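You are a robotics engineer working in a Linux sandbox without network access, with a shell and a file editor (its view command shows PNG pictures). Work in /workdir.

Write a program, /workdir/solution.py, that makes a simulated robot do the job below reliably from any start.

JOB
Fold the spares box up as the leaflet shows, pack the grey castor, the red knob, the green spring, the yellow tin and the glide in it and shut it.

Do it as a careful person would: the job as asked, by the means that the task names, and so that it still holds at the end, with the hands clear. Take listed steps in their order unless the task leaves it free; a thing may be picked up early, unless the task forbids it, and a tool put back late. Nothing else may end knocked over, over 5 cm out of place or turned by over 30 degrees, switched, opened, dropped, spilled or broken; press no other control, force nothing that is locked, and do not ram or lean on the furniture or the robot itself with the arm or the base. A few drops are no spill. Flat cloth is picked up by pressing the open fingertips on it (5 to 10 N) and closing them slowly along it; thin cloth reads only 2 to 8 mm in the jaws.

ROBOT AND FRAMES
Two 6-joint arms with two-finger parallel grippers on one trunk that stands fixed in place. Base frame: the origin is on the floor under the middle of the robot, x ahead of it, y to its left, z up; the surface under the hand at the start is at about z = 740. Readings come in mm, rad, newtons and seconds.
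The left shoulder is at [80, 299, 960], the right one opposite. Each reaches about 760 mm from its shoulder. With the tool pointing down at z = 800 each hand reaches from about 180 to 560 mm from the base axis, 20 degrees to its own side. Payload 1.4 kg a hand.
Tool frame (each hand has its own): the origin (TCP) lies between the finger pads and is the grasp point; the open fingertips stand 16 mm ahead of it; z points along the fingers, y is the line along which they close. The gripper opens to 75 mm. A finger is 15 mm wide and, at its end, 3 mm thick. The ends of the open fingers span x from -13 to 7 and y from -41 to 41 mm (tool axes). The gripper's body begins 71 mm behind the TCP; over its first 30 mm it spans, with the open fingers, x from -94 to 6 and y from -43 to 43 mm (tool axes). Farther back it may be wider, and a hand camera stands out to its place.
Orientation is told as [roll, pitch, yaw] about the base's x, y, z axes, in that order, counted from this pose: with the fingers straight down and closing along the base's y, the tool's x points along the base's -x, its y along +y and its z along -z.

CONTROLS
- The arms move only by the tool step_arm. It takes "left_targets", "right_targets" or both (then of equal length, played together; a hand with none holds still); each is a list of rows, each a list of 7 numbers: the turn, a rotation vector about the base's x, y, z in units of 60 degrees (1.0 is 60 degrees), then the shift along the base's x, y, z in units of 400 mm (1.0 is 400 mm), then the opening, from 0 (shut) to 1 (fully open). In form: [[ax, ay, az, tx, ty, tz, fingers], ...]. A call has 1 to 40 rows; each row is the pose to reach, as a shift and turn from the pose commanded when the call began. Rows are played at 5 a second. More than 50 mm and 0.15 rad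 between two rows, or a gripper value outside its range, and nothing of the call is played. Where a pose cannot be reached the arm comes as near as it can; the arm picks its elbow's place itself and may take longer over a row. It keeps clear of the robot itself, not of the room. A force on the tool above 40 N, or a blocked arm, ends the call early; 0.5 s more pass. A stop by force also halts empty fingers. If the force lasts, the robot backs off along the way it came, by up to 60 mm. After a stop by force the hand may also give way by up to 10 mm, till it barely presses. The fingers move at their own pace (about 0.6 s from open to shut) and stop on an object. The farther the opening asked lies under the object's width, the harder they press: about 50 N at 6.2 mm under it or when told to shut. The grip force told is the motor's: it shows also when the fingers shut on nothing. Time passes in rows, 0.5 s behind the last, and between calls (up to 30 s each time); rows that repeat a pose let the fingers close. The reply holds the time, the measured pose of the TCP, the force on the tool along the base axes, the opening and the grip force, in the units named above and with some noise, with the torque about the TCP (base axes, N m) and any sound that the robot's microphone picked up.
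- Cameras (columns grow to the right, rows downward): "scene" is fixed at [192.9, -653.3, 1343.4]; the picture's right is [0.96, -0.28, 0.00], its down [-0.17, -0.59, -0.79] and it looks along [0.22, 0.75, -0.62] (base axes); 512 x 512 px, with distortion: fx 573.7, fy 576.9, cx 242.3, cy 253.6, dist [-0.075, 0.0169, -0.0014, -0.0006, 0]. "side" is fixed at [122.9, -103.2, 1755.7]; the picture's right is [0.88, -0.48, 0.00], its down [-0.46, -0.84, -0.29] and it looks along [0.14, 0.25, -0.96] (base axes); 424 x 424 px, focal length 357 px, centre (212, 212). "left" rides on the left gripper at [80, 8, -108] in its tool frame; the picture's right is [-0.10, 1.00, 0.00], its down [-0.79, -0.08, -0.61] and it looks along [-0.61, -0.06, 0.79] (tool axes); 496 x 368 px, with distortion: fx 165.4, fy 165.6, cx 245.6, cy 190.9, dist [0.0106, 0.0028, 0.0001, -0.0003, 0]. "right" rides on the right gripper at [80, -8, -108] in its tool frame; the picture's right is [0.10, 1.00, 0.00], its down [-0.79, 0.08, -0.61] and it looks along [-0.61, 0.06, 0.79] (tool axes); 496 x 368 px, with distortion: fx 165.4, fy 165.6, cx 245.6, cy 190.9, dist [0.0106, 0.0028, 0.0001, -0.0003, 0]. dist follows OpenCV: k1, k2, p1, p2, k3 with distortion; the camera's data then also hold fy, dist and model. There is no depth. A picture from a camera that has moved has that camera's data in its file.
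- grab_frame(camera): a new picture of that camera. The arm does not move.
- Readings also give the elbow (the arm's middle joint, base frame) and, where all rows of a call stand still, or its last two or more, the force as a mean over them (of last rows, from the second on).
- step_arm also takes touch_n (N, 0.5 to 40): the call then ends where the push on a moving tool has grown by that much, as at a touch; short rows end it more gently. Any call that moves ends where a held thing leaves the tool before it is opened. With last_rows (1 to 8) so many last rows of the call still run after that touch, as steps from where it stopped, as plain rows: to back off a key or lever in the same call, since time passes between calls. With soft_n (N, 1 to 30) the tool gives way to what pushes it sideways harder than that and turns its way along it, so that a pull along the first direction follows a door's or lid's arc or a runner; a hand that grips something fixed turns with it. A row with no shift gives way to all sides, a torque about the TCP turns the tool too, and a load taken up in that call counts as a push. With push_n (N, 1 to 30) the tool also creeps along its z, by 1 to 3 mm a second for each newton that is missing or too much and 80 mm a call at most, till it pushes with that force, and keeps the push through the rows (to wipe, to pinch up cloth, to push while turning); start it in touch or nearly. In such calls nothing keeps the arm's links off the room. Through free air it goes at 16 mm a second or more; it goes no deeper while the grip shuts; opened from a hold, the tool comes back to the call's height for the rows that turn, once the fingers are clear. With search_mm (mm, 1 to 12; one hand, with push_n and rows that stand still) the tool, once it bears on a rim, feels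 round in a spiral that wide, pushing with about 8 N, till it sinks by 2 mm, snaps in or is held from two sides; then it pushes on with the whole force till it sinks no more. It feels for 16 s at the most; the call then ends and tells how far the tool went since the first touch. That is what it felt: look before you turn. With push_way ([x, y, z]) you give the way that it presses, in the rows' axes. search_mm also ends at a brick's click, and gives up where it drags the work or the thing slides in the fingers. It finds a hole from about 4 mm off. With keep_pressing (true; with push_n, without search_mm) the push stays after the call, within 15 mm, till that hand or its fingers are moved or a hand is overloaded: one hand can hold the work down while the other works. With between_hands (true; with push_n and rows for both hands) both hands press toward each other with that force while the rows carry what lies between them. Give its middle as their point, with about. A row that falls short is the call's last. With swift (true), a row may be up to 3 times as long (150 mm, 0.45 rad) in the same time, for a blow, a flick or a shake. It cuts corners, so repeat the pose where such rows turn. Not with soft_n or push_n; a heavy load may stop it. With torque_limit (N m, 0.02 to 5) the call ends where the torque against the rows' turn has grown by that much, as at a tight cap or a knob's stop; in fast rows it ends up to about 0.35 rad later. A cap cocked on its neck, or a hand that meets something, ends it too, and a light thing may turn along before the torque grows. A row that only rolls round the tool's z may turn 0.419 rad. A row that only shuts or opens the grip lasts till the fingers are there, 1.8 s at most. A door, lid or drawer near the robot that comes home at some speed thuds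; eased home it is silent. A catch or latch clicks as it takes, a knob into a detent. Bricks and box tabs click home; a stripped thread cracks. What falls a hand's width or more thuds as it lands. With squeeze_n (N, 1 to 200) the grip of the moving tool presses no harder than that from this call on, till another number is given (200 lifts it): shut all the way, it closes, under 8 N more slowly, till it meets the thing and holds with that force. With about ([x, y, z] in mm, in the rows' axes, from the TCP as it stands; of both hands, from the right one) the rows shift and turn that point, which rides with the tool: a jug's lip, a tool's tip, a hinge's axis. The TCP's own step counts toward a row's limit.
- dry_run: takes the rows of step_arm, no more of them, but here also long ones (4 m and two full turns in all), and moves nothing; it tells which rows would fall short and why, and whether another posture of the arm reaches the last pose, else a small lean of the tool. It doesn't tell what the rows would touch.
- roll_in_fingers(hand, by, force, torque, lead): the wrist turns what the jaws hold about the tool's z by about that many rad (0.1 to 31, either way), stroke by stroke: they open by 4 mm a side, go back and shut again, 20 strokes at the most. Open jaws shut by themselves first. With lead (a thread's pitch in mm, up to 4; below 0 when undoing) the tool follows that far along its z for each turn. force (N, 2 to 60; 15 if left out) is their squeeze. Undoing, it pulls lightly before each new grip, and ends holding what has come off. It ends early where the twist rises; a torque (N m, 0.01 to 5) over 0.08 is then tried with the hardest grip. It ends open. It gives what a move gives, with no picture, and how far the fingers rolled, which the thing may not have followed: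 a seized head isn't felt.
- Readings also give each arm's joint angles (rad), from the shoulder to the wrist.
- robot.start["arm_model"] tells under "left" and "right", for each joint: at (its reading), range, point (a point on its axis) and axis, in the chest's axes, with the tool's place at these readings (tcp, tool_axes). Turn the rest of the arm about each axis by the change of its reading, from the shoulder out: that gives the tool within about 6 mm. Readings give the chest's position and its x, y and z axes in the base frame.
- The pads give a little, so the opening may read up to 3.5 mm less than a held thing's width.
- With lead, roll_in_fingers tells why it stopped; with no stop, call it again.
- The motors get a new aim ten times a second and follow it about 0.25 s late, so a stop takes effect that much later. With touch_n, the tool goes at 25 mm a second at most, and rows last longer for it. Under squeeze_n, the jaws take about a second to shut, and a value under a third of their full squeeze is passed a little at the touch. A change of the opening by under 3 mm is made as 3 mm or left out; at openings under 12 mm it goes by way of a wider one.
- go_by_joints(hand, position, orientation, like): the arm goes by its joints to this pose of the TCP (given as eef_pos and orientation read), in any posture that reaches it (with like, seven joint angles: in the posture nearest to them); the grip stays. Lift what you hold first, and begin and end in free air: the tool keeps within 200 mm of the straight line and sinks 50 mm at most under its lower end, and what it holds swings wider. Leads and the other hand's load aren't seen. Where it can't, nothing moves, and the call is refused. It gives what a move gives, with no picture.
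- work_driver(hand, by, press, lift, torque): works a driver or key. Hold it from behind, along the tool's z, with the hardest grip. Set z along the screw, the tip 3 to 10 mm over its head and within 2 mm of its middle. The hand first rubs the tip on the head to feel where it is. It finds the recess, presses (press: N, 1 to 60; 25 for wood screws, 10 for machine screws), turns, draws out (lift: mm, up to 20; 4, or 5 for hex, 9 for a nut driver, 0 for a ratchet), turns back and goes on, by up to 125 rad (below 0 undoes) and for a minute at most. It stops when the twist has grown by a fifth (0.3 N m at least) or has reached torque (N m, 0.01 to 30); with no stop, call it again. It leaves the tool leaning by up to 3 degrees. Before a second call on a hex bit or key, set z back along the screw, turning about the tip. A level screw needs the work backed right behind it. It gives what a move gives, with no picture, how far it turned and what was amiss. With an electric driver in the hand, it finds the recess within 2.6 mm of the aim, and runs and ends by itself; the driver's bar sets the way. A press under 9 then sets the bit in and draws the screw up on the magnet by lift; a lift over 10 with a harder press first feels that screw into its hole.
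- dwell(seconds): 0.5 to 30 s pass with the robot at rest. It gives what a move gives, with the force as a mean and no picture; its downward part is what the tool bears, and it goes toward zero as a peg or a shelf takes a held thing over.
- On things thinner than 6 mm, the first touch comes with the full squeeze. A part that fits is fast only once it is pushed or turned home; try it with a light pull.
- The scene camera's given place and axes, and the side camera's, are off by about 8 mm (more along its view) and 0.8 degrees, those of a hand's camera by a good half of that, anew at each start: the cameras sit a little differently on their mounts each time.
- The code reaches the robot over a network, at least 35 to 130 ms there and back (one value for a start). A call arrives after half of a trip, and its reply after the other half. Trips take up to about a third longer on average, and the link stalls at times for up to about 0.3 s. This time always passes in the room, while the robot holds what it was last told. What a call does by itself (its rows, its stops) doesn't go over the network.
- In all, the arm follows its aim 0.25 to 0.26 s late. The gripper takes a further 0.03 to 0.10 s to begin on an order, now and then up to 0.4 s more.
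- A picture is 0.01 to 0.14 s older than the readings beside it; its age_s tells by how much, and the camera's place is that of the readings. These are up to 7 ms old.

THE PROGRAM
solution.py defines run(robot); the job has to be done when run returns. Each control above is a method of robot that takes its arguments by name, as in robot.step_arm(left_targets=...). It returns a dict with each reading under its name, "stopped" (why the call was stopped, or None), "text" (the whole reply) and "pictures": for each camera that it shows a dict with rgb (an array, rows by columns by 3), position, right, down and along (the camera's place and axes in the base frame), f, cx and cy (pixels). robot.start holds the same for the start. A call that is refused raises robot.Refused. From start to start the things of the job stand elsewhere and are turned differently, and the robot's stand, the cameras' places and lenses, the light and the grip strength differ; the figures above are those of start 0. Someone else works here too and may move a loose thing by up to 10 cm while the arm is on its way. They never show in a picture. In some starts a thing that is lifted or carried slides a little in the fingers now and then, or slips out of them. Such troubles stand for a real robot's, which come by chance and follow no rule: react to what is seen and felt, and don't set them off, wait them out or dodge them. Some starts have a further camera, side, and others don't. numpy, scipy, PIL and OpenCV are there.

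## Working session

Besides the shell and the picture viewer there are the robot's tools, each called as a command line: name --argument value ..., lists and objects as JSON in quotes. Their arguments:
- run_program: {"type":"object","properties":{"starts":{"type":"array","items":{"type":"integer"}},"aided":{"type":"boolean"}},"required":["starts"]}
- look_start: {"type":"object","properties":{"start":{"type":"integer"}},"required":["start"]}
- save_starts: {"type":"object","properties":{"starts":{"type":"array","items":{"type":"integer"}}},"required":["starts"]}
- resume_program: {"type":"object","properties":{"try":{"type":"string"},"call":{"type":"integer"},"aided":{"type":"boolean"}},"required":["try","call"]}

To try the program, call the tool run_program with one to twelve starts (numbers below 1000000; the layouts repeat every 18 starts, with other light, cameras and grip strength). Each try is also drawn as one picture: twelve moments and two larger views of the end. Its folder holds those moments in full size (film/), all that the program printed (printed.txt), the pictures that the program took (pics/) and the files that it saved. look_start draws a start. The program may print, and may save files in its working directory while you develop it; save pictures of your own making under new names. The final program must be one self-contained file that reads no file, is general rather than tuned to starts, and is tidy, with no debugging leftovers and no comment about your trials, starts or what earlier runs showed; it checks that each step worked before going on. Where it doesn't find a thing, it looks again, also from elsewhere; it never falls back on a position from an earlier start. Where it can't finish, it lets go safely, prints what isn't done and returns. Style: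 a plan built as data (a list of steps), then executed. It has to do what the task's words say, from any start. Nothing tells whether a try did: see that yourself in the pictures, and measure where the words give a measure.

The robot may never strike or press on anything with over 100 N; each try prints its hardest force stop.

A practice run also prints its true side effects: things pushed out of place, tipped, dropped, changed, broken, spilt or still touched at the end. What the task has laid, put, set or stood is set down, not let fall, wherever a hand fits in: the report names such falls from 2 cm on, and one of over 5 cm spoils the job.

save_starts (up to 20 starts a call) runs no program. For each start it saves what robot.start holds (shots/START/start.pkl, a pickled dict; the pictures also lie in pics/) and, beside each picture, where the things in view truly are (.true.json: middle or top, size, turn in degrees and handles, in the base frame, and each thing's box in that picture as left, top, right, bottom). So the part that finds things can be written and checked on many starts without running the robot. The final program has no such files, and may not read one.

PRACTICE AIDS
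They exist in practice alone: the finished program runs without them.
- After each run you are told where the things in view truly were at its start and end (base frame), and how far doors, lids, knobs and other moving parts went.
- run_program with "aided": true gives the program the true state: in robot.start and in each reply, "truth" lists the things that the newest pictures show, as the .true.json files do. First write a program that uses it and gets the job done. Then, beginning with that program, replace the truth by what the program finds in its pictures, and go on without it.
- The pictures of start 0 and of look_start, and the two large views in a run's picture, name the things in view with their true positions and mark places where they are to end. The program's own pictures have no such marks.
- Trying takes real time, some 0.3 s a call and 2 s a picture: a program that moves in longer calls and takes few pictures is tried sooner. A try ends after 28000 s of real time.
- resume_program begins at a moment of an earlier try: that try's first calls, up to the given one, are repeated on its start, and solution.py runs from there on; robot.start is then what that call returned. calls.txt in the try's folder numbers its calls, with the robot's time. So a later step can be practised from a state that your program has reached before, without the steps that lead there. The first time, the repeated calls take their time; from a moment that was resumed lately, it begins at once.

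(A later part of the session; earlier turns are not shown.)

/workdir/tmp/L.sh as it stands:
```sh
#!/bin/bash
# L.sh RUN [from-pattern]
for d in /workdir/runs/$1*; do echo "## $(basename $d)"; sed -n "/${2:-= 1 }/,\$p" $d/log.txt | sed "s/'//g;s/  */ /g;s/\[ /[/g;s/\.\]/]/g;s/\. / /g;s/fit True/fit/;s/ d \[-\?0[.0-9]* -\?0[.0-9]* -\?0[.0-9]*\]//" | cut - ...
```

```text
truly, at the start (base frame, mm): spares box middle [323.0, -126.0, 741.0], turned -28.0 degrees; grey castor middle [250.0, -400.0, 760.0], turned -85.0 degrees; spares box inside top [324.0, -125.0, 743.0], turned -28.0 degrees; red knob middle [483.0, -357.0, 756.0], turned 10.0 degrees; green spring middle [420.0, -428.0, 753.0], turned -57.0 degrees; yellow tin middle [321.0, 231.0, 751.0], turned -59.0 degrees; glide middle [473.0, 258.0, 760.0], turned -170.0 degrees; spares box left back ear middle [262.0, 22.0, 741.0], turned to 0.0 degrees (shut 90.0, open 0.0); grey castor wheels middle [227.0, -402.0, 760.0], turned to -0.0 degrees (shut 0.0, open 360.0); spares box left side middle [214.0, -69.0, 741.0], turned to 0.0 degrees (shut 90.0, open 0.0); spares box right front ear middle [385.0, -274.0, 741.0], turned to -0.0 degrees (shut 90.0, open 0.0); spares box inner wall middle [248.0, -270.0, 741.0], turned to -0.0 degrees (shut 90.0, open 0.0); spares box left lid wing middle [319.0, 107.0, 741.0], turned to 0.0 degrees (shut 90.0, open 0.0); spares box back wall middle [371.0, -35.0, 741.0], turned to -0.0 degrees (shut 90.0, open 0.0); spares box wall top middle [262.0, -244.0, 741.0], turned to -0.0 degrees (shut 90.0, open 0.0); spares box front wall middle [275.0, -218.0, 741.0], turned to -0.0 degrees (shut 90.0, open 0.0)
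truly, at the end (base frame, mm): spares box middle [406.0, -60.0, 741.0], turned 0.0 degrees; spares box inside top [406.0, -58.0, 743.0], turned 0.0 degrees; spares box wall top middle [406.0, -133.0, 794.0], turned to 93.4 degrees (shut 90.0, open 0.0); spares box front wall middle [406.0, -136.0, 768.0], turned to 89.5 degrees (shut 90.0, open 0.0); spares box inner wall middle [406.0, -129.0, 768.0], turned to 85.8 degrees (shut 90.0, open 0.0); spares box lid flap middle [406.0, -125.0, 766.0], turned to 84.9 degrees (shut 90.0, open 0.0); spares box left side middle [310.0, -59.0, 768.0], turned to 89.8 degrees (shut 90.0, open 0.0); spares box left lid wing middle [318.0, -55.0, 771.0], turned to 99.9 degrees (shut 90.0, open 0.0); spares box lid middle [406.0, -53.0, 791.0], turned to 94.8 degrees (shut 90.0, open 0.0); spares box left back ear middle [339.0, 14.0, 768.0], turned to 89.5 degrees (shut 90.0, open 0.0); spares box right side middle [503.0, -60.0, 768.0], turned to 89.9 degrees (shut 90.0, open 0.0); spares box right lid wing middle [498.0, -55.0, 771.0], turned to 89.7 degrees (shut 90.0, open 0.0); spares box back wall middle [406.0, 18.0, 768.0], turned to 87.8 degrees (shut 90.0, open 0.0)
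truly, parts that move: spares box left back ear turns from 90 (shut) to 0 (open) degrees: 0 at the start, -77.3 to 162.2 on the way, 89.5 at the end; grey castor wheels turns from 0 (shut) to 360 (open) degrees: -0 at the start, -1.5 to -0 on the way, -1 at the end; spares box left side turns from 90 (shut) to 0 (open) degrees: 0 at the start, 0 to 160.9 on the way, 89.8 at the end; spares box right front ear turns from 90 (shut) to 0 (open) degrees: -0 at the start, -78.8 to 155.1 on the way, 89.6 at the end; spares box inner wall turns from 90 (shut) to 0 (open) degrees: -0 at the start, -0.1 to 110 on the way, 85.8 at the end; spares box left lid wing turns from 90 (shut) to 0 (open) degrees: 0 at the start, 0 to 172 on the way, 99.9 at the end; spares box back wall turns from 90 (shut) to 0 (open) degrees: -0 at the start, -0.8 to 90.5 on the way, 87.8 at the end; spares box wall top turns from 90 (shut) to 0 (open) degrees: -0 at the start, -0 to 98.1 on the way, 93.4 at the end

start 65: the program ran to its end; ended at 1006 s after 409 calls; force stops 0; side effects: none; picture: runs/068_start65/film.png
truly, at the start (base frame, mm): spares box middle [344.0, 61.0, 741.0], turned -9.0 degrees; grey castor middle [250.0, -200.0, 760.0], turned -85.0 degrees; spares box inside top [344.0, 63.0, 743.0], turned -9.0 degrees; red knob middle [464.0, -136.0, 756.0], turned 41.0 degrees; green spring middle [344.0, -249.0, 753.0], turned 155.0 degrees; yellow tin middle [313.0, 448.0, 751.0], turned -13.0 degrees; glide middle [220.0, 286.0, 760.0], turned 9.0 degrees; spares box inner wall middle [317.0, -99.0, 741.0], turned to -0.0 degrees (shut 90.0, open 0.0); spares box back wall middle [361.0, 163.0, 741.0], turned to -0.0 degrees (shut 90.0,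 open 0.0); spares box wall top middle [322.0, -70.0, 741.0], turned to -0.0 degrees (shut 90.0, open 0.0); spares box front wall middle [327.0, -40.0, 741.0], turned to -0.0 degrees (shut 90.0, open 0.0); spares box lid middle [377.0, 260.0, 741.0], turned to 0.0 degrees (shut 90.0, open 0.0); spares box left back ear middle [240.0, 183.0, 741.0], turned to 0.0 degrees (shut 90.0, open 0.0); grey castor wheels middle [227.0, -202.0, 760.0], turned to -0.0 degrees (shut 0.0, open 360.0); spares box left lid wing middle [267.0, 282.0, 741.0], turned to 0.0 degrees (shut 90.0, open 0.0); spares box right front ear middle [448.0, -60.0, 741.0], turned to -0.0 degrees (shut 90.0, open 0.0)
truly, at the end (base frame, mm): spares box middle [344.0, 60.0, 741.0], turned -10.0 degrees; grey castor middle [250.0, -200.0, 760.0], turned -85.0 degrees; spares box inside top [344.0, 62.0, 743.0], turned -10.0 degrees; red knob middle [564.0, -284.0, 756.0], turned -30.0 degrees; green spring middle [344.0, -249.0, 753.0], turned 155.0 degrees; yellow tin middle [313.0, 448.0, 751.0], turned -13.0 degrees; glide middle [220.0, 286.0, 760.0], turned 9.0 degrees; spares box lid flap middle [393.0, 351.0, 742.0], turned to 0.0 degrees (shut 90.0, open 0.0); spares box left lid wing middle [267.0, 280.0, 742.0], turned to -0.0 degrees (shut 90.0, open 0.0); spares box lid middle [377.0, 259.0, 742.0], turned to -0.1 degrees (shut 90.0, open 0.0); grey castor wheels middle [227.0, -202.0, 760.0], turned to -0.0 degrees (shut 0.0, open 360.0); spares box left back ear middle [239.0, 182.0, 742.0], turned to 0.1 degrees (shut 90.0, open 0.0); spares box back wall middle [361.0, 162.0, 742.0], turned to 0.1 degrees (shut 90.0, open 0.0); spares box right lid wing middle [488.0, 243.0, 742.0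], turned to 0.1 degrees (shut 90.0, open 0.0); spares box right back ear middle [464.0, 143.0, 768.0], turned to -13.2 degrees (shut 90.0, open 0.0); spares box inner wall middle [317.0, -100.0, 742.0], turned to -0.0 degrees (shut 90.0, open 0.0)
truly, parts that move: spares box inner wall turns from 90 (shut) to 0 (open) degrees: -0 at the start, -0 to -0 on the way, -0 at the end; spares box back wall turns from 90 (shut) to 0 (open) degrees: -0 at the start, -0 to 0.1 on the way, 0.1 at the end; spares box wall top turns from 90 (shut) to 0 (open) degrees: -0 at the start, -0 to -0 on the way, -0 at the end; spares box front wall turns from 90 (shut) to 0 (open) degrees: -0 at the start, -0 to 0.1 on the way, 0 at the end; spares box lid turns from 90 (shut) to 0 (open) degrees: 0 at the start, -0.1 to 0 on the way, -0.1 at the end; spares box left back ear turns from 90 (shut) to 0 (open) degrees: 0 at the start, 0 to 0.1 on the way, 0.1 at the end; grey castor wheels turns from 0 (shut) to 360 (open) degrees: -0 at the start, -0 to -0 on the way, -0 at the end; spares box left lid wing turns from 90 (shut) to 0 (open) degrees: 0 at the start, 0 to 0 on the way, -0 at the end
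failed at 1 fold the side walls up

start 66: the program ran to its end; ended at 1921 s after 886 calls; force stops 0; side effects: none; picture: runs/068_start66/film.png
truly, at the start (base frame, mm): spares box middle [434.0, -121.0, 741.0], turned -15.0 degrees; grey castor middle [300.0, -350.0, 760.0], turned -85.0 degrees; spares box inside top [434.0, -119.0, 743.0], turned -15.0 degrees; red knob middle [593.0, -403.0, 756.0], turned 113.0 degrees; green spring middle [312.0, -456.0, 753.0], turned -137.0 degrees; yellow tin middle [345.0, 323.0, 751.0], turned -83.0 degrees; glide middle [546.0, 264.0, 760.0], turned -96.0 degrees; grey castor wheels middle [277.0, -352.0, 760.0], turned to -0.0 degrees (shut 0.0, open 360.0); spares box left lid wing middle [378.0, 105.0, 741.0], turned to 0.0 degrees (shut 90.0, open 0.0); spares box lid flap middle [510.0, 164.0, 741.0], turned to 0.0 degrees (shut 90.0, open 0.0); spares box inner wall middle [392.0, -278.0, 741.0], turned to -0.0 degrees (shut 90.0, open 0.0); spares box wall top middle [399.0, -250.0, 741.0], turned to -0.0 degrees (shut 90.0, open 0.0); spares box left front ear middle [288.0, -189.0, 741.0], turned to -0.0 degrees (shut 90.0, open 0.0); spares box front wall middle [407.0, -221.0, 741.0], turned to -0.0 degrees (shut 90.0, open 0.0); spares box lid middle [485.0, 73.0, 741.0], turned to 0.0 degrees (shut 90.0, open 0.0); spares box left back ear middle [341.0, 10.0, 741.0], turned to 0.0 degrees (shut 90.0, open 0.0)
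truly, at the end (base frame, mm): spares box middle [435.0, -166.0, 741.0], turned 81.0 degrees; grey castor middle [388.0, -206.0, 763.0], turned 100.0 degrees; spares box inside top [434.0, -166.0, 743.0], turned 81.0 degrees; red knob middle [463.0, -175.0, 759.0], turned 77.0 degrees; green spring middle [478.0, -124.0, 756.0], turned 141.0 degrees; yellow tin middle [404.0, -122.0, 754.0], turned 25.0 degrees; glide middle [452.0, -227.0, 763.0], turned 80.0 degrees; spares box left lid wing middle [262.0, -231.0, 822.0], turned to 88.5 degrees (shut 90.0, open 0.0); spares box left side middle [420.0, -261.0, 768.0], turned to 89.9 degrees (shut 90.0, open 0.0); spares box left back ear middle [351.0, -220.0, 768.0], turned to 87.1 degrees (shut 90.0, open 0.0); spares box lid flap middle [220.0, -131.0, 884.0], turned to 42.8 degrees (shut 90.0, open 0.0); grey castor wheels middle [410.0, -202.0, 763.0], turned to 12.1 degrees (shut 0.0, open 360.0); spares box lid middle [263.0, -138.0, 806.0], turned to 40.3 degrees (shut 90.0, open 0.0); spares box back wall middle [334.0, -149.0, 746.0], turned to 10.4 degrees (shut 90.0, open 0.0); spares box wall top middle [508.0, -178.0, 795.0], turned to 89.8 degrees (shut 90.0, open 0.0); spares box inner wall middle [504.0, -177.0, 768.0], turned to 89.5 degrees (shut 90.0, open 0.0)
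truly, parts that move: grey castor wheels turns from 0 (shut) to 360 (open) degrees: -0 at the start, -0 to 26.7 on the way, 12.1 at the end; spares box left lid wing turns from 90 (shut) to 0 (open) degrees: 0 at the start, 0 to 171.1 on the way, 88.5 at the end; spares box lid flap turns from 90 (shut) to 0 (open) degrees: 0 at the start, 0 to 112.1 on the way, 42.8 at the end; spares box inner wall turns from 90 (shut) to 0 (open) degrees: -0 at the start, -0.6 to 109.8 on the way, 89.5 at the end; spares box wall top turns from 90 (shut) to 0 (open) degrees: -0 at the start, -0 to 98 on the way, 89.8 at the end; spares box left front ear turns from 90 (shut) to 0 (open) degrees: -0 at the start, -76.9 to 162.4 on the way, 89.6 at the end; spares box front wall turns from 90 (shut) to 0 (open) degrees: -0 at the start, -0.1 to 90.5 on the way, 89.5 at the end; spares box lid turns from 90 (shut) to 0 (open) degrees: 0 at the start, -0.7 to 87.4 on the way, 40.3 at the end
failed at 13 shut the lid

start 68: the program ran to its end; ended at 853 s after 388 calls; force stops 0; side effects: none; picture: runs/068_start68/film.png
truly, at the start (base frame, mm): spares box middle [268.0, 21.0, 741.0], turned -162.0 degrees; grey castor middle [250.0, -400.0, 760.0], turned -85.0 degrees; spares box inside top [269.0, 20.0, 743.0], turned -162.0 degrees; red knob middle [434.0, -331.0, 756.0], turned -102.0 degrees; green spring middle [317.0, -380.0, 753.0], turned -16.0 degrees; yellow tin middle [531.0, 150.0, 751.0], turned -129.0 degrees; glide middle [439.0, 222.0, 760.0], turned -160.0 degrees; spares box left side middle [385.0, 60.0, 741.0], turned to 0.0 degrees (shut 90.0, open 0.0); spares box left front ear middle [353.0, 157.0, 741.0], turned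 to -0.0 degrees (shut 90.0, open 0.0); spares box front wall middle [236.0, 120.0, 741.0], turned to -0.0 degrees (shut 90.0, open 0.0); spares box wall top middle [227.0, 148.0, 741.0], turned to -0.0 degrees (shut 90.0, open 0.0); spares box inner wall middle [218.0, 176.0, 741.0], turned to -0.0 degrees (shut 90.0, open 0.0); spares box left back ear middle [417.0, -38.0, 741.0], turned to 0.0 degrees (shut 90.0, open 0.0); spares box back wall middle [300.0, -77.0, 741.0], turned to -0.0 degrees (shut 90.0, open 0.0); spares box right side middle [151.0, -17.0, 741.0], turned to 0.0 degrees (shut 90.0, open 0.0); spares box lid flap middle [360.0, -259.0, 741.0], turned to 0.0 degrees (shut 90.0, open 0.0)
truly, at the end (base frame, mm): spares box middle [405.0, 65.0, 741.0], turned 166.0 degrees; grey castor middle [250.0, -400.0, 760.0], turned -85.0 degrees; spares box inside top [404.0, 63.0, 743.0], turned 166.0 degrees; red knob middle [434.0, -331.0, 756.0], turned -102.0 degrees; green spring middle [317.0, -380.0, 753.0], turned -16.0 degrees; yellow tin middle [558.0, 325.0, 751.0], turned 61.0 degrees; glide middle [397.0, 385.0, 760.0], turned 179.0 degrees; grey castor wheels middle [227.0, -402.0, 760.0], turned to -0.0 degrees (shut 0.0, open 360.0); spares box lid flap middle [333.0, -221.0, 742.0], turned to 0.0 degrees (shut 90.0, open 0.0); spares box right front ear middle [311.0, 194.0, 746.0], turned to 0.3 degrees (shut 90.0, open 0.0); spares box inner wall middle [444.0, 222.0, 742.0], turned to -0.0 degrees (shut 90.0, open 0.0); spares box wall top middle [437.0, 194.0, 742.0], turned to -0.0 degrees (shut 90.0, open 0.0); spares box front wall middle [430.0, 165.0, 742.0], turned to 0.2 degrees (shut 90.0, open 0.0); spares box lid middle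 [356.0, -130.0, 742.0], turned to -0.1 degrees (shut 90.0, open 0.0); spares box left lid wing middle [464.0, -161.0, 742.0], turned to 0.0 degrees (shut 90.0, open 0.0); spares box right lid wing middle [246.0, -106.0, 742.0], turned to 0.1 degrees (shut 90.0, open 0.0)
truly, parts that move: spares box left side turns from 90 (shut) to 0 (open) degrees: 0 at the start, 0 to 160.5 on the way, 83.8 at the end; spares box left front ear turns from 90 (shut) to 0 (open) degrees: -0 at the start, -75.1 to -0 on the way, -35.3 at the end; spares box front wall turns from 90 (shut) to 0 (open) degrees: -0 at the start, -0 to 0.3 on the way, 0.2 at the end; spares box wall top turns from 90 (shut) to 0 (open) degrees: -0 at the start, -0 to -0 on the way, -0 at the end; spares box inner wall turns from 90 (shut) to 0 (open) degrees: -0 at the start, -0 to -0 on the way, -0 at the end; spares box left back ear turns from 90 (shut) to 0 (open) degrees: 0 at the start, -75.1 to 0 on the way, -35.4 at the end; spares box back wall turns from 90 (shut) to 0 (open) degrees: -0 at the start, -0.2 to 0.1 on the way, 0.1 at the end; spares box right side turns from 90 (shut) to 0 (open) degrees: 0 at the start, 0 to 23.8 on the way, 9.5 at the end
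failed at 1 fold the side walls up

start 69: the program ran to its end; ended at 612 s after 242 calls; force stops 8, the hardest at 40 N; side effects: none; picture: runs/068_start69/film.png
truly, at the start (base frame, mm): spares box middle [410.0, 18.0, 741.0], turned -3.0 degrees; grey castor middle [350.0, -250.0, 760.0], turned -85.0 degrees; spares box inside top [410.0, 20.0, 743.0], turned -3.0 degrees; red knob middle [559.0, -187.0, 756.0], turned -100.0 degrees; green spring middle [476.0, -321.0, 753.0], turned 34.0 degrees; yellow tin middle [597.0, 285.0, 751.0], turned 161.0 degrees; glide middle [469.0, 457.0, 760.0], turned -27.0 degrees; spares box left front ear middle [281.0, -77.0, 741.0], turned to -0.0 degrees (shut 90.0, open 0.0); spares box left side middle [287.0, 25.0, 741.0], turned to 0.0 degrees (shut 90.0, open 0.0); spares box wall top middle [402.0, -115.0, 741.0], turned to -0.0 degrees (shut 90.0, open 0.0); spares box front wall middle [404.0, -85.0, 741.0], turned to -0.0 degrees (shut 90.0, open 0.0); grey castor wheels middle [327.0, -252.0, 760.0], turned to -0.0 degrees (shut 0.0, open 360.0); spares box inner wall middle [401.0, -144.0, 741.0], turned to -0.0 degrees (shut 90.0, open 0.0); spares box lid flap middle [426.0, 312.0, 741.0], turned to 0.0 degrees (shut 90.0, open 0.0); spares box left back ear middle [293.0, 127.0, 741.0], turned to 0.0 degrees (shut 90.0, open 0.0); spares box left lid wing middle [309.0, 229.0, 741.0], turned to 0.0 degrees (shut 90.0, open 0.0)
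truly, at the end (base frame, mm): spares box middle [423.0, -43.0, 741.0], turned -6.0 degrees; grey castor middle [272.0, -347.0, 760.0], turned -175.0 degrees; spares box inside top [423.0, -41.0, 743.0], turned -6.0 degrees; red knob middle [571.0, -310.0, 756.0], turned -130.0 degrees; green spring middle [476.0, -321.0, 753.0], turned 34.0 degrees; yellow tin middle [597.0, 285.0, 751.0], turned 161.0 degrees; glide middle [469.0, 457.0, 760.0], turned -27.0 degrees; grey castor wheels middle [270.0, -324.0, 760.0], turned to 0.9 degrees (shut 0.0, open 360.0); spares box lid flap middle [452.0, 250.0, 742.0], turned to 0.3 degrees (shut 90.0, open 0.0); spares box inner wall middle [406.0, -205.0, 742.0], turned to 0.0 degrees (shut 90.0, open 0.0); spares box left lid wing middle [332.0, 172.0, 742.0], turned to 0.3 degrees (shut 90.0, open 0.0); spares box wall top middle [409.0, -175.0, 742.0], turned to 0.9 degrees (shut 90.0, open 0.0); spares box left front ear middle [290.0, -133.0, 746.0], turned to 0.0 degrees (shut 90.0, open 0.0); spares box front wall middle [412.0, -146.0, 742.0], turned to 0.0 degrees (shut 90.0, open 0.0); spares box lid middle [443.0, 157.0, 742.0], turned to -0.1 degrees (shut 90.0, open 0.0); spares box left back ear middle [311.0, 71.0, 746.0], turned to 0.0 degrees (shut 90.0, open 0.0)
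truly, parts that move: spares box left front ear turns from 90 (shut) to 0 (open) degrees: -0 at the start, -0 to -0 on the way, 0 at the end; spares box left side turns from 90 (shut) to 0 (open) degrees: 0 at the start, 0 to 9.5 on the way, 9.5 at the end; spares box wall top turns from 90 (shut) to 0 (open) degrees: -0 at the start, -0 to 1 on the way, 0.9 at the end; spares box front wall turns from 90 (shut) to 0 (open) degrees: -0 at the start, -0.1 to 0.7 on the way, 0 at the end; grey castor wheels turns from 0 (shut) to 360 (open) degrees: -0 at the start, -0 to 0.9 on the way, 0.9 at the end; spares box inner wall turns from 90 (shut) to 0 (open) degrees: -0 at the start, -0 to -0 on the way, 0 at the end; spares box lid flap turns from 90 (shut) to 0 (open) degrees: 0 at the start, 0 to 0.3 on the way, 0.3 at the end; spares box left back ear turns from 90 (shut) to 0 (open) degrees: 0 at the start, 0 to 0 on the way, 0 at the end
backing off: a move was cut short: stopped in row 4 (left hand): the arm was blocked; the commanded pose is now the measured one
backing off: a move was cut short: out of reach
backing off: a move was cut short: stopped in row 4 (left hand): the arm was blocked (hand on something outside); the commanded pose is now the measured one
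failed at 1 fold the side walls up

start 71: the program ran to its end; ended at 762 s after 373 calls; force stops 0; side effects: none; picture: runs/068_start71/film.png
truly, at the start (base frame, mm): spares box middle [384.0, -124.0, 741.0], turned 17.0 degrees; grey castor middle [300.0, -350.0, 760.0], turned -85.0 degrees; spares box inside top [383.0, -123.0, 743.0], turned 17.0 degrees; red knob middle [384.0, -390.0, 756.0], turned 180.0 degrees; green spring middle [577.0, -247.0, 753.0], turned -83.0 degrees; yellow tin middle [255.0, 276.0, 751.0], turned 34.0 degrees; glide middle [413.0, 353.0, 760.0], turned -17.0 degrees; spares box lid middle [325.0, 68.0, 741.0], turned to 0.0 degrees (shut 90.0, open 0.0); spares box lid flap middle [297.0, 157.0, 741.0], turned to 0.0 degrees (shut 90.0, open 0.0); spares box right lid wing middle [431.0, 104.0, 741.0], turned to 0.0 degrees (shut 90.0, open 0.0); spares box back wall middle [353.0, -26.0, 741.0], turned to -0.0 degrees (shut 90.0, open 0.0); spares box left lid wing middle [216.0, 38.0, 741.0], turned to 0.0 degrees (shut 90.0, open 0.0); spares box left front ear middle [296.0, -259.0, 741.0], turned to -0.0 degrees (shut 90.0, open 0.0); grey castor wheels middle [277.0, -352.0, 760.0], turned to -0.0 degrees (shut 0.0, open 360.0); spares box right back ear middle [471.0, 10.0, 741.0], turned to 0.0 degrees (shut 90.0, open 0.0); spares box left back ear middle [236.0, -62.0, 741.0], turned to 0.0 degrees (shut 90.0, open 0.0)
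truly, at the end (base frame, mm): spares box middle [381.0, -125.0, 741.0], turned 17.0 degrees; grey castor middle [300.0, -350.0, 760.0], turned -85.0 degrees; spares box inside top [381.0, -123.0, 743.0], turned 17.0 degrees; red knob middle [384.0, -390.0, 756.0], turned 180.0 degrees; green spring middle [577.0, -247.0, 753.0], turned -83.0 degrees; yellow tin middle [255.0, 276.0, 751.0], turned 34.0 degrees; glide middle [413.0, 353.0, 760.0], turned -17.0 degrees; grey castor wheels middle [277.0, -352.0, 760.0], turned to -0.0 degrees (shut 0.0, open 360.0); spares box left front ear middle [295.0, -259.0, 747.0], turned to 0.0 degrees (shut 90.0, open 0.0); spares box inner wall middle [430.0, -280.0, 742.0], turned to 0.0 degrees (shut 90.0, open 0.0); spares box wall top middle [421.0, -252.0, 742.0], turned to 0.0 degrees (shut 90.0, open 0.0); spares box front wall middle [412.0, -223.0, 742.0], turned to 0.1 degrees (shut 90.0, open 0.0); spares box left side middle [264.0, -161.0, 747.0], turned to 11.7 degrees (shut 90.0, open 0.0); spares box lid flap middle [293.0, 157.0, 742.0], turned to 0.0 degrees (shut 90.0, open 0.0); spares box right front ear middle [513.0, -190.0, 767.0], turned to -15.4 degrees (shut 90.0, open 0.0); spares box right lid wing middle [427.0, 104.0, 742.0], turned to -0.0 degrees (shut 90.0, open 0.0)
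truly, parts that move: spares box lid turns from 90 (shut) to 0 (open) degrees: 0 at the start, -0.1 to 0 on the way, -0.1 at the end; spares box lid flap turns from 90 (shut) to 0 (open) degrees: 0 at the start, 0 to 0 on the way, 0 at the end; spares box right lid wing turns from 90 (shut) to 0 (open) degrees: 0 at the start, 0 to 0 on the way, -0 at the end; spares box back wall turns from 90 (shut) to 0 (open) degrees: -0 at the start, -0 to 0.2 on the way, 0.1 at the end; spares box left lid wing turns from 90 (shut) to 0 (open) degrees: 0 at the start, 0 to 0 on the way, 0 at the end; spares box left front ear turns from 90 (shut) to 0 (open) degrees: -0 at the start, -0 to 0.1 on the way, 0 at the end; grey castor wheels turns from 0 (shut) to 360 (open) degrees: -0 at the start, -0 to -0 on the way, -0 at the end; spares box right back ear turns from 90 (shut) to 0 (open) degrees: 0 at the start, -36.8 to 0.1 on the way, -15.4 at the end
failed at 1 fold the side walls up
```

```bash
cd /workdir; ls; ls runs | tail -15; wc -l src/*.py; cat tmp/K.sh
```

```text
dev
pics
runs
shots
solution.py
src
start0
tmp
067_start49
067_start50
067_start52
068_start54
068_start55
068_start57
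068_start58
068_start59
068_start62
068_start64
068_start65
068_start66
068_start68
068_start69
068_start71
   217 src/a_base.py
   234 src/b_arm.py
   261 src/c_sight.py
   280 src/d_plan.py
   320 src/e_find.py
   417 src/e_move.py
   339 src/f_fold.py
   165 src/g_lid.py
   228 src/h_job.py
  2461 total
#!/bin/bash
# K.sh RUN from to width : key lines
bash /workdir/tmp/L.sh $1 "= $2 " 400 | sed "/===== $3 /q" | grep -v -E '^[0-9]+ (view|fit \[|slide \[.*plan|score|load|plan_c|choose set|room 1 |[0-9]+ s[0-9])' | sed -E 's/ [0-9.]+s$//; s/\[[a-z_]+:[0-9]+,.*\]$//; s/the commanded pose.*//; s/ real=.*//' | cut -c1-${4:-140}
```

```bash
cd /workdir; cat src/a_base.py src/b_arm.py
```

```text
"""Folds the spares box as its leaflet shows, packs the five spares and shuts it.

Lengths are mm, forces N, angles of creases degrees. The box frame has its origin on the table
under the middle of the base, x towards a side wall and y towards the lid.
"""
import copy
import functools
import itertools
import re
from dataclasses import dataclass, field, replace

import cv2
import numpy as np
from scipy.sparse.csgraph import dijkstra
from scipy.spatial.transform import Rotation

TABLE = 740.0
UP = np.array([0.0, 0.0, 1.0])
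rad = np.radians


class Trouble(Exception):
    """A step did not go as planned."""


class NoRoom(Trouble):
    """No way was found for the hands to do something."""


# ---------------------------------------------------------------- geometry

def spin(axis, angle):
    """Rotation(s) about the x (0), y (1) or z (2) axis."""
    c, s = np.cos(angle), np.sin(angle)
    i, j = (axis + 1) % 3, (axis + 2) % 3
    R = np.zeros(np.shape(angle) + (3, 3))
    R[..., axis, axis] = 1
    R[..., i, i], R[..., i, j], R[..., j, i], R[..., j, j] = c, -s, s, c
    return R


def turn(vector):
    return cv2.Rodrigues(np.array(vector, float))[0]


def rotvec(R):
    return Rotation.from_matrix(R).as_rotvec()


def vec(x, y, z):
    return np.stack(np.broadcast_arrays(x, y, z), -1).astype(float)


def times(R, v):
    v = np.asarray(v, float)
    return v @ R.T if R.ndim == 2 else (R @ v[..., None])[..., 0]


def rigid(R=np.eye(3), p=(0, 0, 0)):
    T = np.zeros(np.broadcast_shapes(R.shape[:-2], np.shape(p)[:-1]) + (4, 4))
    T[..., :3, :3], T[..., :3, 3], T[..., 3, 3] = R, p, 1
    return T


def shift(x, y, z):
    return rigid(p=vec(x, y, z))


def apply(T, points):
    return times(T[..., :3, :3], points) + T[..., :3, 3]


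def inverse(T):
    R = np.swapaxes(T[..., :3, :3], -1, -2)
    return rigid(R, -times(R, T[..., :3, 3]))


def nudge(x):
    return rigid(turn(x[3:6]), x[:3])


def gap(A, B):
    """Distance and angle between two poses."""
    return np.linalg.norm(B[:3, 3] - A[:3, 3]), np.linalg.norm(rotvec(B[:3, :3] @ A[:3, :3].T))


def blend(A, B, u):
    R = turn(u * rotvec(B[:3, :3] @ A[:3, :3].T)) @ A[:3, :3]
    return rigid(R, A[:3, 3] + u * (B[:3, 3] - A[:3, 3]))


def flat_pose(x, y, yaw):
    return rigid(spin(2, yaw), vec(x, y, TABLE))


def moved(planes, T):
    """The planes (outward normal, offset) of a convex solid after a rigid motion."""
    normals = planes[:, :3] @ T[:3, :3].T
    return np.hstack([normals, planes[:, 3:] + normals @ T[:3, 3:]])


def beyond(points, planes):
    """For each plane, how far the points lie outside it."""
    planes = planes.astype(points.dtype)
    return (planes[:, :3] @ points.reshape(-1, 3).T - planes[:, 3:]).reshape(len(planes), *points.shape[:-1])


def solid_distance(points, planes):
    return beyond(points, planes).max(0)


def capped(vector, length):
    return vector / max(np.linalg.norm(vector) / length, 1)


def grid(*axes):
    return np.array(list(itertools.product(*axes)), float)


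# ---------------------------------------------------------------- the blank

HALF = 1.5   # half the thickness of the card
WALL = 53.0  # from the crease at a wall's foot to the one at its top


@dataclass
class Panel:
    """A convex piece of card; it lies `way` from its crease, which is `offset` from the origin."""
    parent: str
    way: tuple
    offset: float
    corners: np.ndarray

    def __post_init__(self):
        V = np.array(self.corners, float)
        if np.sum(V[:, 0] * np.roll(V[:, 1], -1) - V[:, 1] * np.roll(V[:, 0], -1)) < 0:
            V = V[::-1]
        self.corners = V
        sides = np.roll(V, -1, 0) - V
        lengths = np.hypot(*sides.T)
        sides = sides / lengths[:, None]
        normals = vec(sides[:, 1], -sides[:, 0], 0)
        self.planes = np.vstack([[0, 0, 1, HALF], [0, 0, -1, HALF],
                                 np.c_[normals, np.sum(normals[:, :2] * V, 1)]])
        self.edge_points = np.array([[*(a + d * t), z, *d, 0] for a, d, n in zip(V, sides, lengths)
                                     for t in np.arange(min(5, n / 2), n - 1, 6) for z in (HALF, -HALF)])
        self.width = (V @ self.way).max() - self.offset
        self.length = np.ptp(V @ self.way[::-1])


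def make_panels():
    def band(x0, y0, x1, y1):
        return [(x0, y0), (x1, y1), (-x1, y1), (-x0, y0)]

    panels = {'base': Panel('', (0, 0), 0, band(96.6, -76.5, 96.6, 76.5)),
              'front': Panel('base', (0, -1), 76.5, band(96.6, -76.5, 96.6, -129.5)),
              'top': Panel('front', (0, -1), 129.5, band(93.8, -129.5, 93.8, -136.6)),
              'inner': Panel('top', (0, -1), 136.6, band(93.8, -136.6, 90.9, -189.2)),
              'back': Panel('base', (0, 1), 76.5, band(96.6, 76.5, 96.6, 129.5)),
              'lid': Panel('back', (0, 1), 129.5, band(92.9, 129.5, 92.9, 273.4)),
              'flap': Panel('lid', (0, 1), 272.5, band(87.2, 273.4, 75.4, 317.2))}
    tab = np.array([(36, -189.2), (36, -192.1), (68, -192.1), (68, -189.2)])
    side = np.array([(96.6, -73.3), (149.8, -73.3), (149.8, 73.3), (96.6, 73.3)])
    ear = np.array([(99.5, 73.3), (147.9, 73.3), (147.9, 113.9), (138, 133.7), (99.5, 133.7)])
    wing = np.array([(92.9, 135.5), (107, 141.3), (122, 157.7), (137, 185.3), (137, 248.7), (92.9, 266.2)])
    for s, name in ((1, 'right '), (-1, 'left ')):
        panels[name + 'tab'] = Panel('inner', (0, -1), 189.2, tab * [s, 1])
        panels[name + 'side'] = Panel('base', (s, 0), 96.6, side * [s, 1])
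        panels[name + 'back ear'] = Panel(name + 'side', (0, 1), 73.3, ear * [s, 1])
        panels[name + 'front ear'] = Panel(name + 'side', (0, -1), 73.3, ear * [s, -1])
        panels[name + 'wing'] = Panel('lid', (s, 0), 92, wing * [s, 1])
    return panels


PANELS = make_panels()
CREASES = [name for name in PANELS if name != 'base' and not name.endswith('tab')]
SIDES, WINGS = ('right side', 'left side'), ('right wing', 'left wing')
FRONT_EARS, BACK_EARS = ('right front ear', 'left front ear'), ('right back ear', 'left back ear')
EARS = BACK_EARS + FRONT_EARS
FRONT = ('front', 'top', 'inner')


def panel_frames(folds):
    """For each panel, the map from the flat blank (z = 0 in mid card) to the box frame."""
    frames = {'base': shift(0, 0, HALF)}
    for name, panel in list(PANELS.items())[1:]:
        x, y = panel.way
        hinge = vec(x, y, 0) * panel.offset
        R = turn(vec(y, -x, 0) * rad(folds.get(name, 0.0)))
        frames[name] = frames[panel.parent] @ rigid(R, hinge - R @ hinge)
    return frames


def crease_frame(name):
    """On the flat blank: origin on the panel's crease, x along the panel, z up."""
    x = vec(*PANELS[name].way, 0)
    return rigid(np.c_[x, np.cross(UP, x), UP], x * PANELS[name].offset)


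def rest_after(fold):
    """The angle that a crease springs back to."""
    return max(0.0, 0.59 * (fold - 15.5), fold - 69)


def crease_moment(name, angle, rest):
    """N mm to hold a crease, which now rests at `rest`, at this angle."""
    farthest = min(max(rest, 0) / 0.59 + 15.5, max(rest, 0) + 69)
    share = np.clip((angle - rest) / (farthest - rest), 0, 1)
    ears = np.interp(angle, [130, 150], [0, 230]) if name.endswith('side') else 0  # their roots meet the walls
    share *= 0.5 if name in ('top', 'inner') else 1
    return PANELS[name].length * (1.5 + 0.0116 * max(angle, farthest)) * share + ears


def card_distance(points, name, frame):
    """Distance of points from a panel."""
    out = np.maximum(beyond(points, moved(PANELS[name].planes, frame)), 0)
    return np.sqrt((out[0] + out[1]) ** 2 + out[2:].max(0) ** 2)
from a_base import *
# ---------------------------------------------------------------- the arms

DOWN = np.diag([-1.0, 1.0, -1.0])
LOWEST = np.array([-2.583, -1.536, 0.38, -1.536, 0.035, -2.059])
HIGHEST = np.array([3.019, 2.059, 3.054, 1.536, 3.107, 2.059])
STIFFNESS = np.array([75, 72, 75, 21, 18, 15.0])      # N m / rad of the servos
DRAG = np.array([3.5, 10, 7, 5, 6, 6]) * 1e-3         # rad by which friction makes a joint trail
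FLEX = np.array([1, 1.2, 0.5, 5, 7, 3]) * 1e-3        # rad / N m that the encoders do not see
PLAY = np.array([2.6, 0.6, 0, 0, 1, 0.7]) * 1e-3      # rad of backlash
LINK_WEIGHTS = np.array([0, 1.4, 1, 0.45, 0.4, 0.75]) * 9.81
TIP = np.array([0, 0, 16.0])
OPEN = 75.0


def chain(side, q):
    """Points on the six joint axes, the axes, and the tool's pose. side: 1 left, -1 right."""
    q = np.moveaxis(q, -1, 0)
    A0 = spin(2, q[0])
    A1 = A0 @ spin(1, q[1])
    A2 = A1 @ spin(1, q[2] - np.pi / 2)
    A3 = A2 @ spin(1, q[3] - np.pi / 2)
    A4 = A3 @ spin(0, np.pi / 2 - q[4])
    A5 = A4 @ spin(2, -q[5])
    steps = [0 * A0[..., 0] + [60, -300, 960], A0 @ [20, 0, 0], A1 @ [0, 0, 264], A2 @ [245, 0, 60],
             A3 @ [0, 0, -74], 0 * A0[..., 0], A5 @ [-44, 0, -166.3]]
    mirror = np.array([1, -side, 1])
    points = np.cumsum(np.stack(steps, -2), -2) * mirror
    axes = np.stack([A0[..., 2], A0[..., 1], A0[..., 1], A0[..., 1], -A3[..., 0], -A4[..., 2]], -2)
    R = A5 @ DOWN * np.outer(mirror, mirror)
    return points[..., :6, :], axes * mirror * -side, rigid(R, points[..., 6, :])


def joints_of(side, T):
    """Joint angles for tool pose(s); beyond its reach the elbow comes out over-stretched."""
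    mirror = np.array([1, -side, 1])
    M = T[..., :3, :3] * np.outer(mirror, mirror) @ DOWN
    wrist = T[..., :3, 3] * mirror + M @ [44, 0, 166.3] - [60, -300, 960]
    q0 = np.arctan2(wrist[..., 1], wrist[..., 0])
    N = spin(2, -q0) @ M
    pitch = np.arctan2(N[..., 0, 2], N[..., 2, 2])
    out = np.hypot(wrist[..., 0], wrist[..., 1]) - 20 + 74 * np.sin(pitch)
    up = wrist[..., 2] + 74 * np.cos(pitch)
    upper, fore = 264.0, np.hypot(245, 60)
    cosine = (out ** 2 + up ** 2 - upper ** 2 - fore ** 2) / (2 * upper * fore)
    bend = np.arccos(np.clip(cosine, -1, 1))
    q1 = np.arctan2(out, up) - np.arctan2(fore * np.sin(bend), upper + fore * np.cos(bend))
    q2 = bend + np.arctan2(60, 245) - np.maximum(cosine - 1, 0)
    return np.stack([q0, q1, q2, pitch - q1 - q2 + np.pi, np.arccos(np.clip(-N[..., 1, 2], -1, 1)),
                     -np.arctan2(N[..., 1, 0], N[..., 1, 1])], -1)


def joint_room(q):
    return np.minimum(q - LOWEST, HIGHEST - q).min(-1)


def hand(yaw, lean_x=0.0, lean_y=0.0):
    """Tool orientation: fingers down, turned by yaw, then their tips swung towards +x and +y."""
    return spin(1, -rad(lean_x)) @ spin(0, rad(lean_y)) @ spin(2, rad(yaw)) @ DOWN


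def place(R, point, at=TIP):
    """The tool pose with orientation R that has the tool's point `at` at `point`."""
    return rigid(R, np.asarray(point, float) - times(R, at))


def rows_to(A, B):
    """The poses of the fewest rows that lead from one pose to another."""
    distance, angle = gap(A, B)
    n = int(max(distance / 48, angle / 0.145)) + 1
    return [blend(A, B, k / n) for k in range(1, n + 1)]


class Arm:
    """Turns true poses and wanted forces into rows for a soft arm with calibration errors.

    The calibration holds six joint offsets, the camera's mount and the pose of the arm's foot.
    """

    def __init__(self, name, reply, calibration):
        self.name, self.side = name, 1 if name == 'left' else -1
        self.calibration = calibration
        self.heading = np.zeros(6)
        self.at, self.load, self.bulk = TIP, None, 0.0
        self.home = place(hand(15 * self.side), [290, 400 * self.side, 930])
        self.read(reply)
        self.opening, self.aim = OPEN, self.told
        self.restart()

    def read(self, reply):
        R = Rotation.from_euler('xyz', reply[self.name + '_orientation']).as_matrix() @ DOWN
        self.told = rigid(R, reply[self.name + '_eef_pos'])
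        self.force = np.array(reply[self.name + '_force'], float)
        self.width = float(reply[self.name + '_width'])

    def restart(self):
        """Drop the queued rows and plan on from where the tool is."""
        self.rows, self.push, self.last_row = [], np.zeros(6), self.aim
        self.plan = self.pose()
        self.q = self.joints(self.plan)

    def foot(self, calibration):
        centre = np.array([60, 300 * self.side, 960.0])
        R = turn(calibration[15:18])
        return rigid(R, centre + calibration[12:15] - R @ centre)

    def joints(self, T):
        return joints_of(self.side, inverse(self.foot(self.calibration)) @ T)

    def yielding(self, q, push, at):
        """What the joints give unseen under weight and push, and the torques of the push."""
        P, Z, T = chain(self.side, q)
        lever = apply(T, at)[..., None, :] - P
        torque = np.sum(np.cross(Z, lever) * push[..., None, :3] + Z * push[..., None, 3:], -1) * 1e-3
        centres = (P + P[..., [0, 2, 3, 4, 4, 5], :]) / 2
        centres[..., 5, :] += 70 * Z[..., 5, :]
        carried = np.triu(np.ones((6, 6))) * LINK_WEIGHTS
        moment = carried @ centres - P * carried.sum(1)[:, None]
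        weight = (moment[..., 0] * Z[..., 1] - moment[..., 1] * Z[..., 0]) * 1e-3
        return FLEX * (weight - torque) - PLAY * np.clip(self.heading + torque / 0.3, -1, 1), torque

    def aim_joints(self, q, push, at):
        give, torque = self.yielding(q, push, at)
        return q - self.calibration[:6] - give + torque / STIFFNESS

    def softness(self, T, at=TIP):
        """The matrix of how far (mm / N) a point of the tool gives way."""
        P, Z, tool = chain(self.side, self.joints(T))
        speed = np.cross(Z, apply(tool, at)[..., None, :] - P)
        return np.swapaxes(speed, -1, -2) @ (speed / STIFFNESS[:, None]) * 1e-3

    def firmest(self, T, at=TIP):
        """The hardest press downwards that does not take the aim so far off that the arm counts as blocked."""
        return np.minimum(19, 88 / np.linalg.norm(self.softness(T, at)[..., 2], axis=-1))

    def bent_joints(self):
        q = joints_of(self.side, self.told)
        return q + self.yielding(q, self.push, self.at)[0]

    def pose(self, calibration=None, bent=None):
        """Where the tool truly is."""
        calibration = self.calibration if calibration is None else calibration
        bent = self.bent_joints() if bent is None else bent
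        return self.foot(calibration) @ chain(self.side, bent + calibration[:6])[2]

    def lag(self):
        return apply(self.plan, self.at) - apply(self.pose(), self.at)

    def force_for(self, offset):
        """The force by which the aim has to change to move the tool's point so far, rather too little than too much."""
        return np.linalg.solve(self.softness(self.plan, self.at) + 0.3 * np.eye(3), offset)

    def add(self, q, push):
        self.heading = np.clip(self.heading + 3 * (q - self.q) / DRAG, -1, 1)
        aim = self.aim_joints(q, push, self.at) + DRAG * self.heading
        T = chain(self.side, np.clip(aim, LOWEST - 0.025, HIGHEST + 0.025))[2]
        self.rows += [(row, self.opening) for row in rows_to(self.last_row, T)]
        self.last_row, self.q = T, q

    def go(self, T, push=(), opening=None, at=None, step=30.0):
        """Queue a straight move of the tool's point `at`, ending with this force and torque there."""
        push = np.r_[push, np.zeros(6 - len(push))]
        self.opening = self.opening if opening is None else opening
        self.at = self.at if at is None else at
        point = rigid(p=self.at)
        distance, angle = gap(self.plan @ point, T @ point)
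        n = int(max(distance / step, angle / 0.12, np.linalg.norm((push - self.push)[:3]) / 4.5)) + 1
        for u in np.arange(1, n + 1) / n:
            pose = blend(self.plan @ point, T @ point, u) @ inverse(point)
            self.add(self.joints(pose), self.push + u * (push - self.push))
        self.plan, self.push = T, push
        return self

    def swing(self, path):
        """Queue a free move through these joint angles."""
        self.push = np.zeros(6)
        for q in path:
            self.add(q, self.push)
        self.plan = self.foot(self.calibration) @ chain(self.side, self.q)[2]
        return self

    def wait(self, rows=1, opening=None):
        self.opening = self.opening if opening is None else opening
        self.rows += [(self.last_row, self.opening)] * rows
        return self

    def targets(self):
        return [[*rotvec(T[:3, :3] @ self.aim[:3, :3].T) / rad(60), *(T[:3, 3] - self.aim[:3, 3]) / 400, opening / OPEN]
                for T, opening in self.rows[:40]]

    def played(self, count, short=(0, 0)):
        """Take rows off the queue, the last of which fell short by this distance and angle."""
        before, last = [self.aim, *[T for T, _ in self.rows]][count - 1:count + 1]
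        self.aim = blend(last, before, min(1, np.max(np.divide(short, np.maximum(gap(before, last), (1, 0.02))))))
        self.rows = self.rows[count:]

    def rise(self, height):
        return self.go(self.plan).go(shift(0, 0, height) @ self.plan)


def beads(a, b, n):
    return np.linspace(a, b, n)


def finger_beads():
    """Spheres (x, y, z, radius) that fill one shut finger, from its tip up."""
    rows = []
    for depth, n in ((2, 2), (11, 3), (23, 4), (38, 5), (56, 5), (74, 5)):
        taper = np.interp(np.linspace(0, 1, n), [0, 0.35, 1], [0.3 if depth > 30 else 0.12, 0.28, 0.12])
        radius = (3.5 + depth * taper) / 2
        x = np.linspace(7 - radius[0], -8 - 1.08 * depth + radius[-1], n)
        rows.append(np.c_[x, radius, np.full(n, 16 - depth), radius])
    return np.vstack(rows)


FINGER = finger_beads()
BODY = np.vstack([beads((-10, -29, -86, 23), (-76, -26, -86, 23), 3), beads((-10, 29, -86, 23), (-76, 26, -86, 23), 3),
                  beads((-44, 0, -115, 33), (-44, 0, -175, 33), 3), beads((10, 0, -125, 14), (86, 0, -116, 20), 4)])
TIP_BEADS = np.flatnonzero(np.tile(FINGER[:, 2] > 0, 2))
PAD_BEADS = np.flatnonzero(np.tile(FINGER[:, 2] > -45, 2))
RADII = np.r_[FINGER[:, 3], FINGER[:, 3], BODY[:, 3], [36] * 2, [38] * 5, [42, 48, 52], [50, 46, 44, 44]]


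def arm_beads(side, q, opening):
    """Centres of the spheres (RADII) that fill fingers, hand, wrist and arm."""
    P, Z, T = chain(side, q)
    finger = FINGER[:, :3] + vec(0, np.asarray(opening)[..., None] / 2, 0)
    tool = np.concatenate([finger, finger * [1, -1, 1], np.broadcast_to(BODY[:, :3], finger.shape[:-2] + (len(BODY), 3))], -2)
    shoulder, elbow, fore, wrist = (P[..., k:k + 1, :] for k in (1, 2, 3, 4))
    forward = Z[..., 4:5, :] * side
    return np.concatenate([tool @ np.swapaxes(T[..., :3, :3], -1, -2) + T[..., None, :3, 3],
                           wrist + forward * [[45], [70]], wrist + (fore - wrist) * [[0.55], [1]],
                           fore + (elbow - fore) * np.linspace(0.15, 1, 6)[:, None],
                           elbow + (shoulder - elbow) * np.linspace(0.18, 0.72, 4)[:, None]], -2)
```

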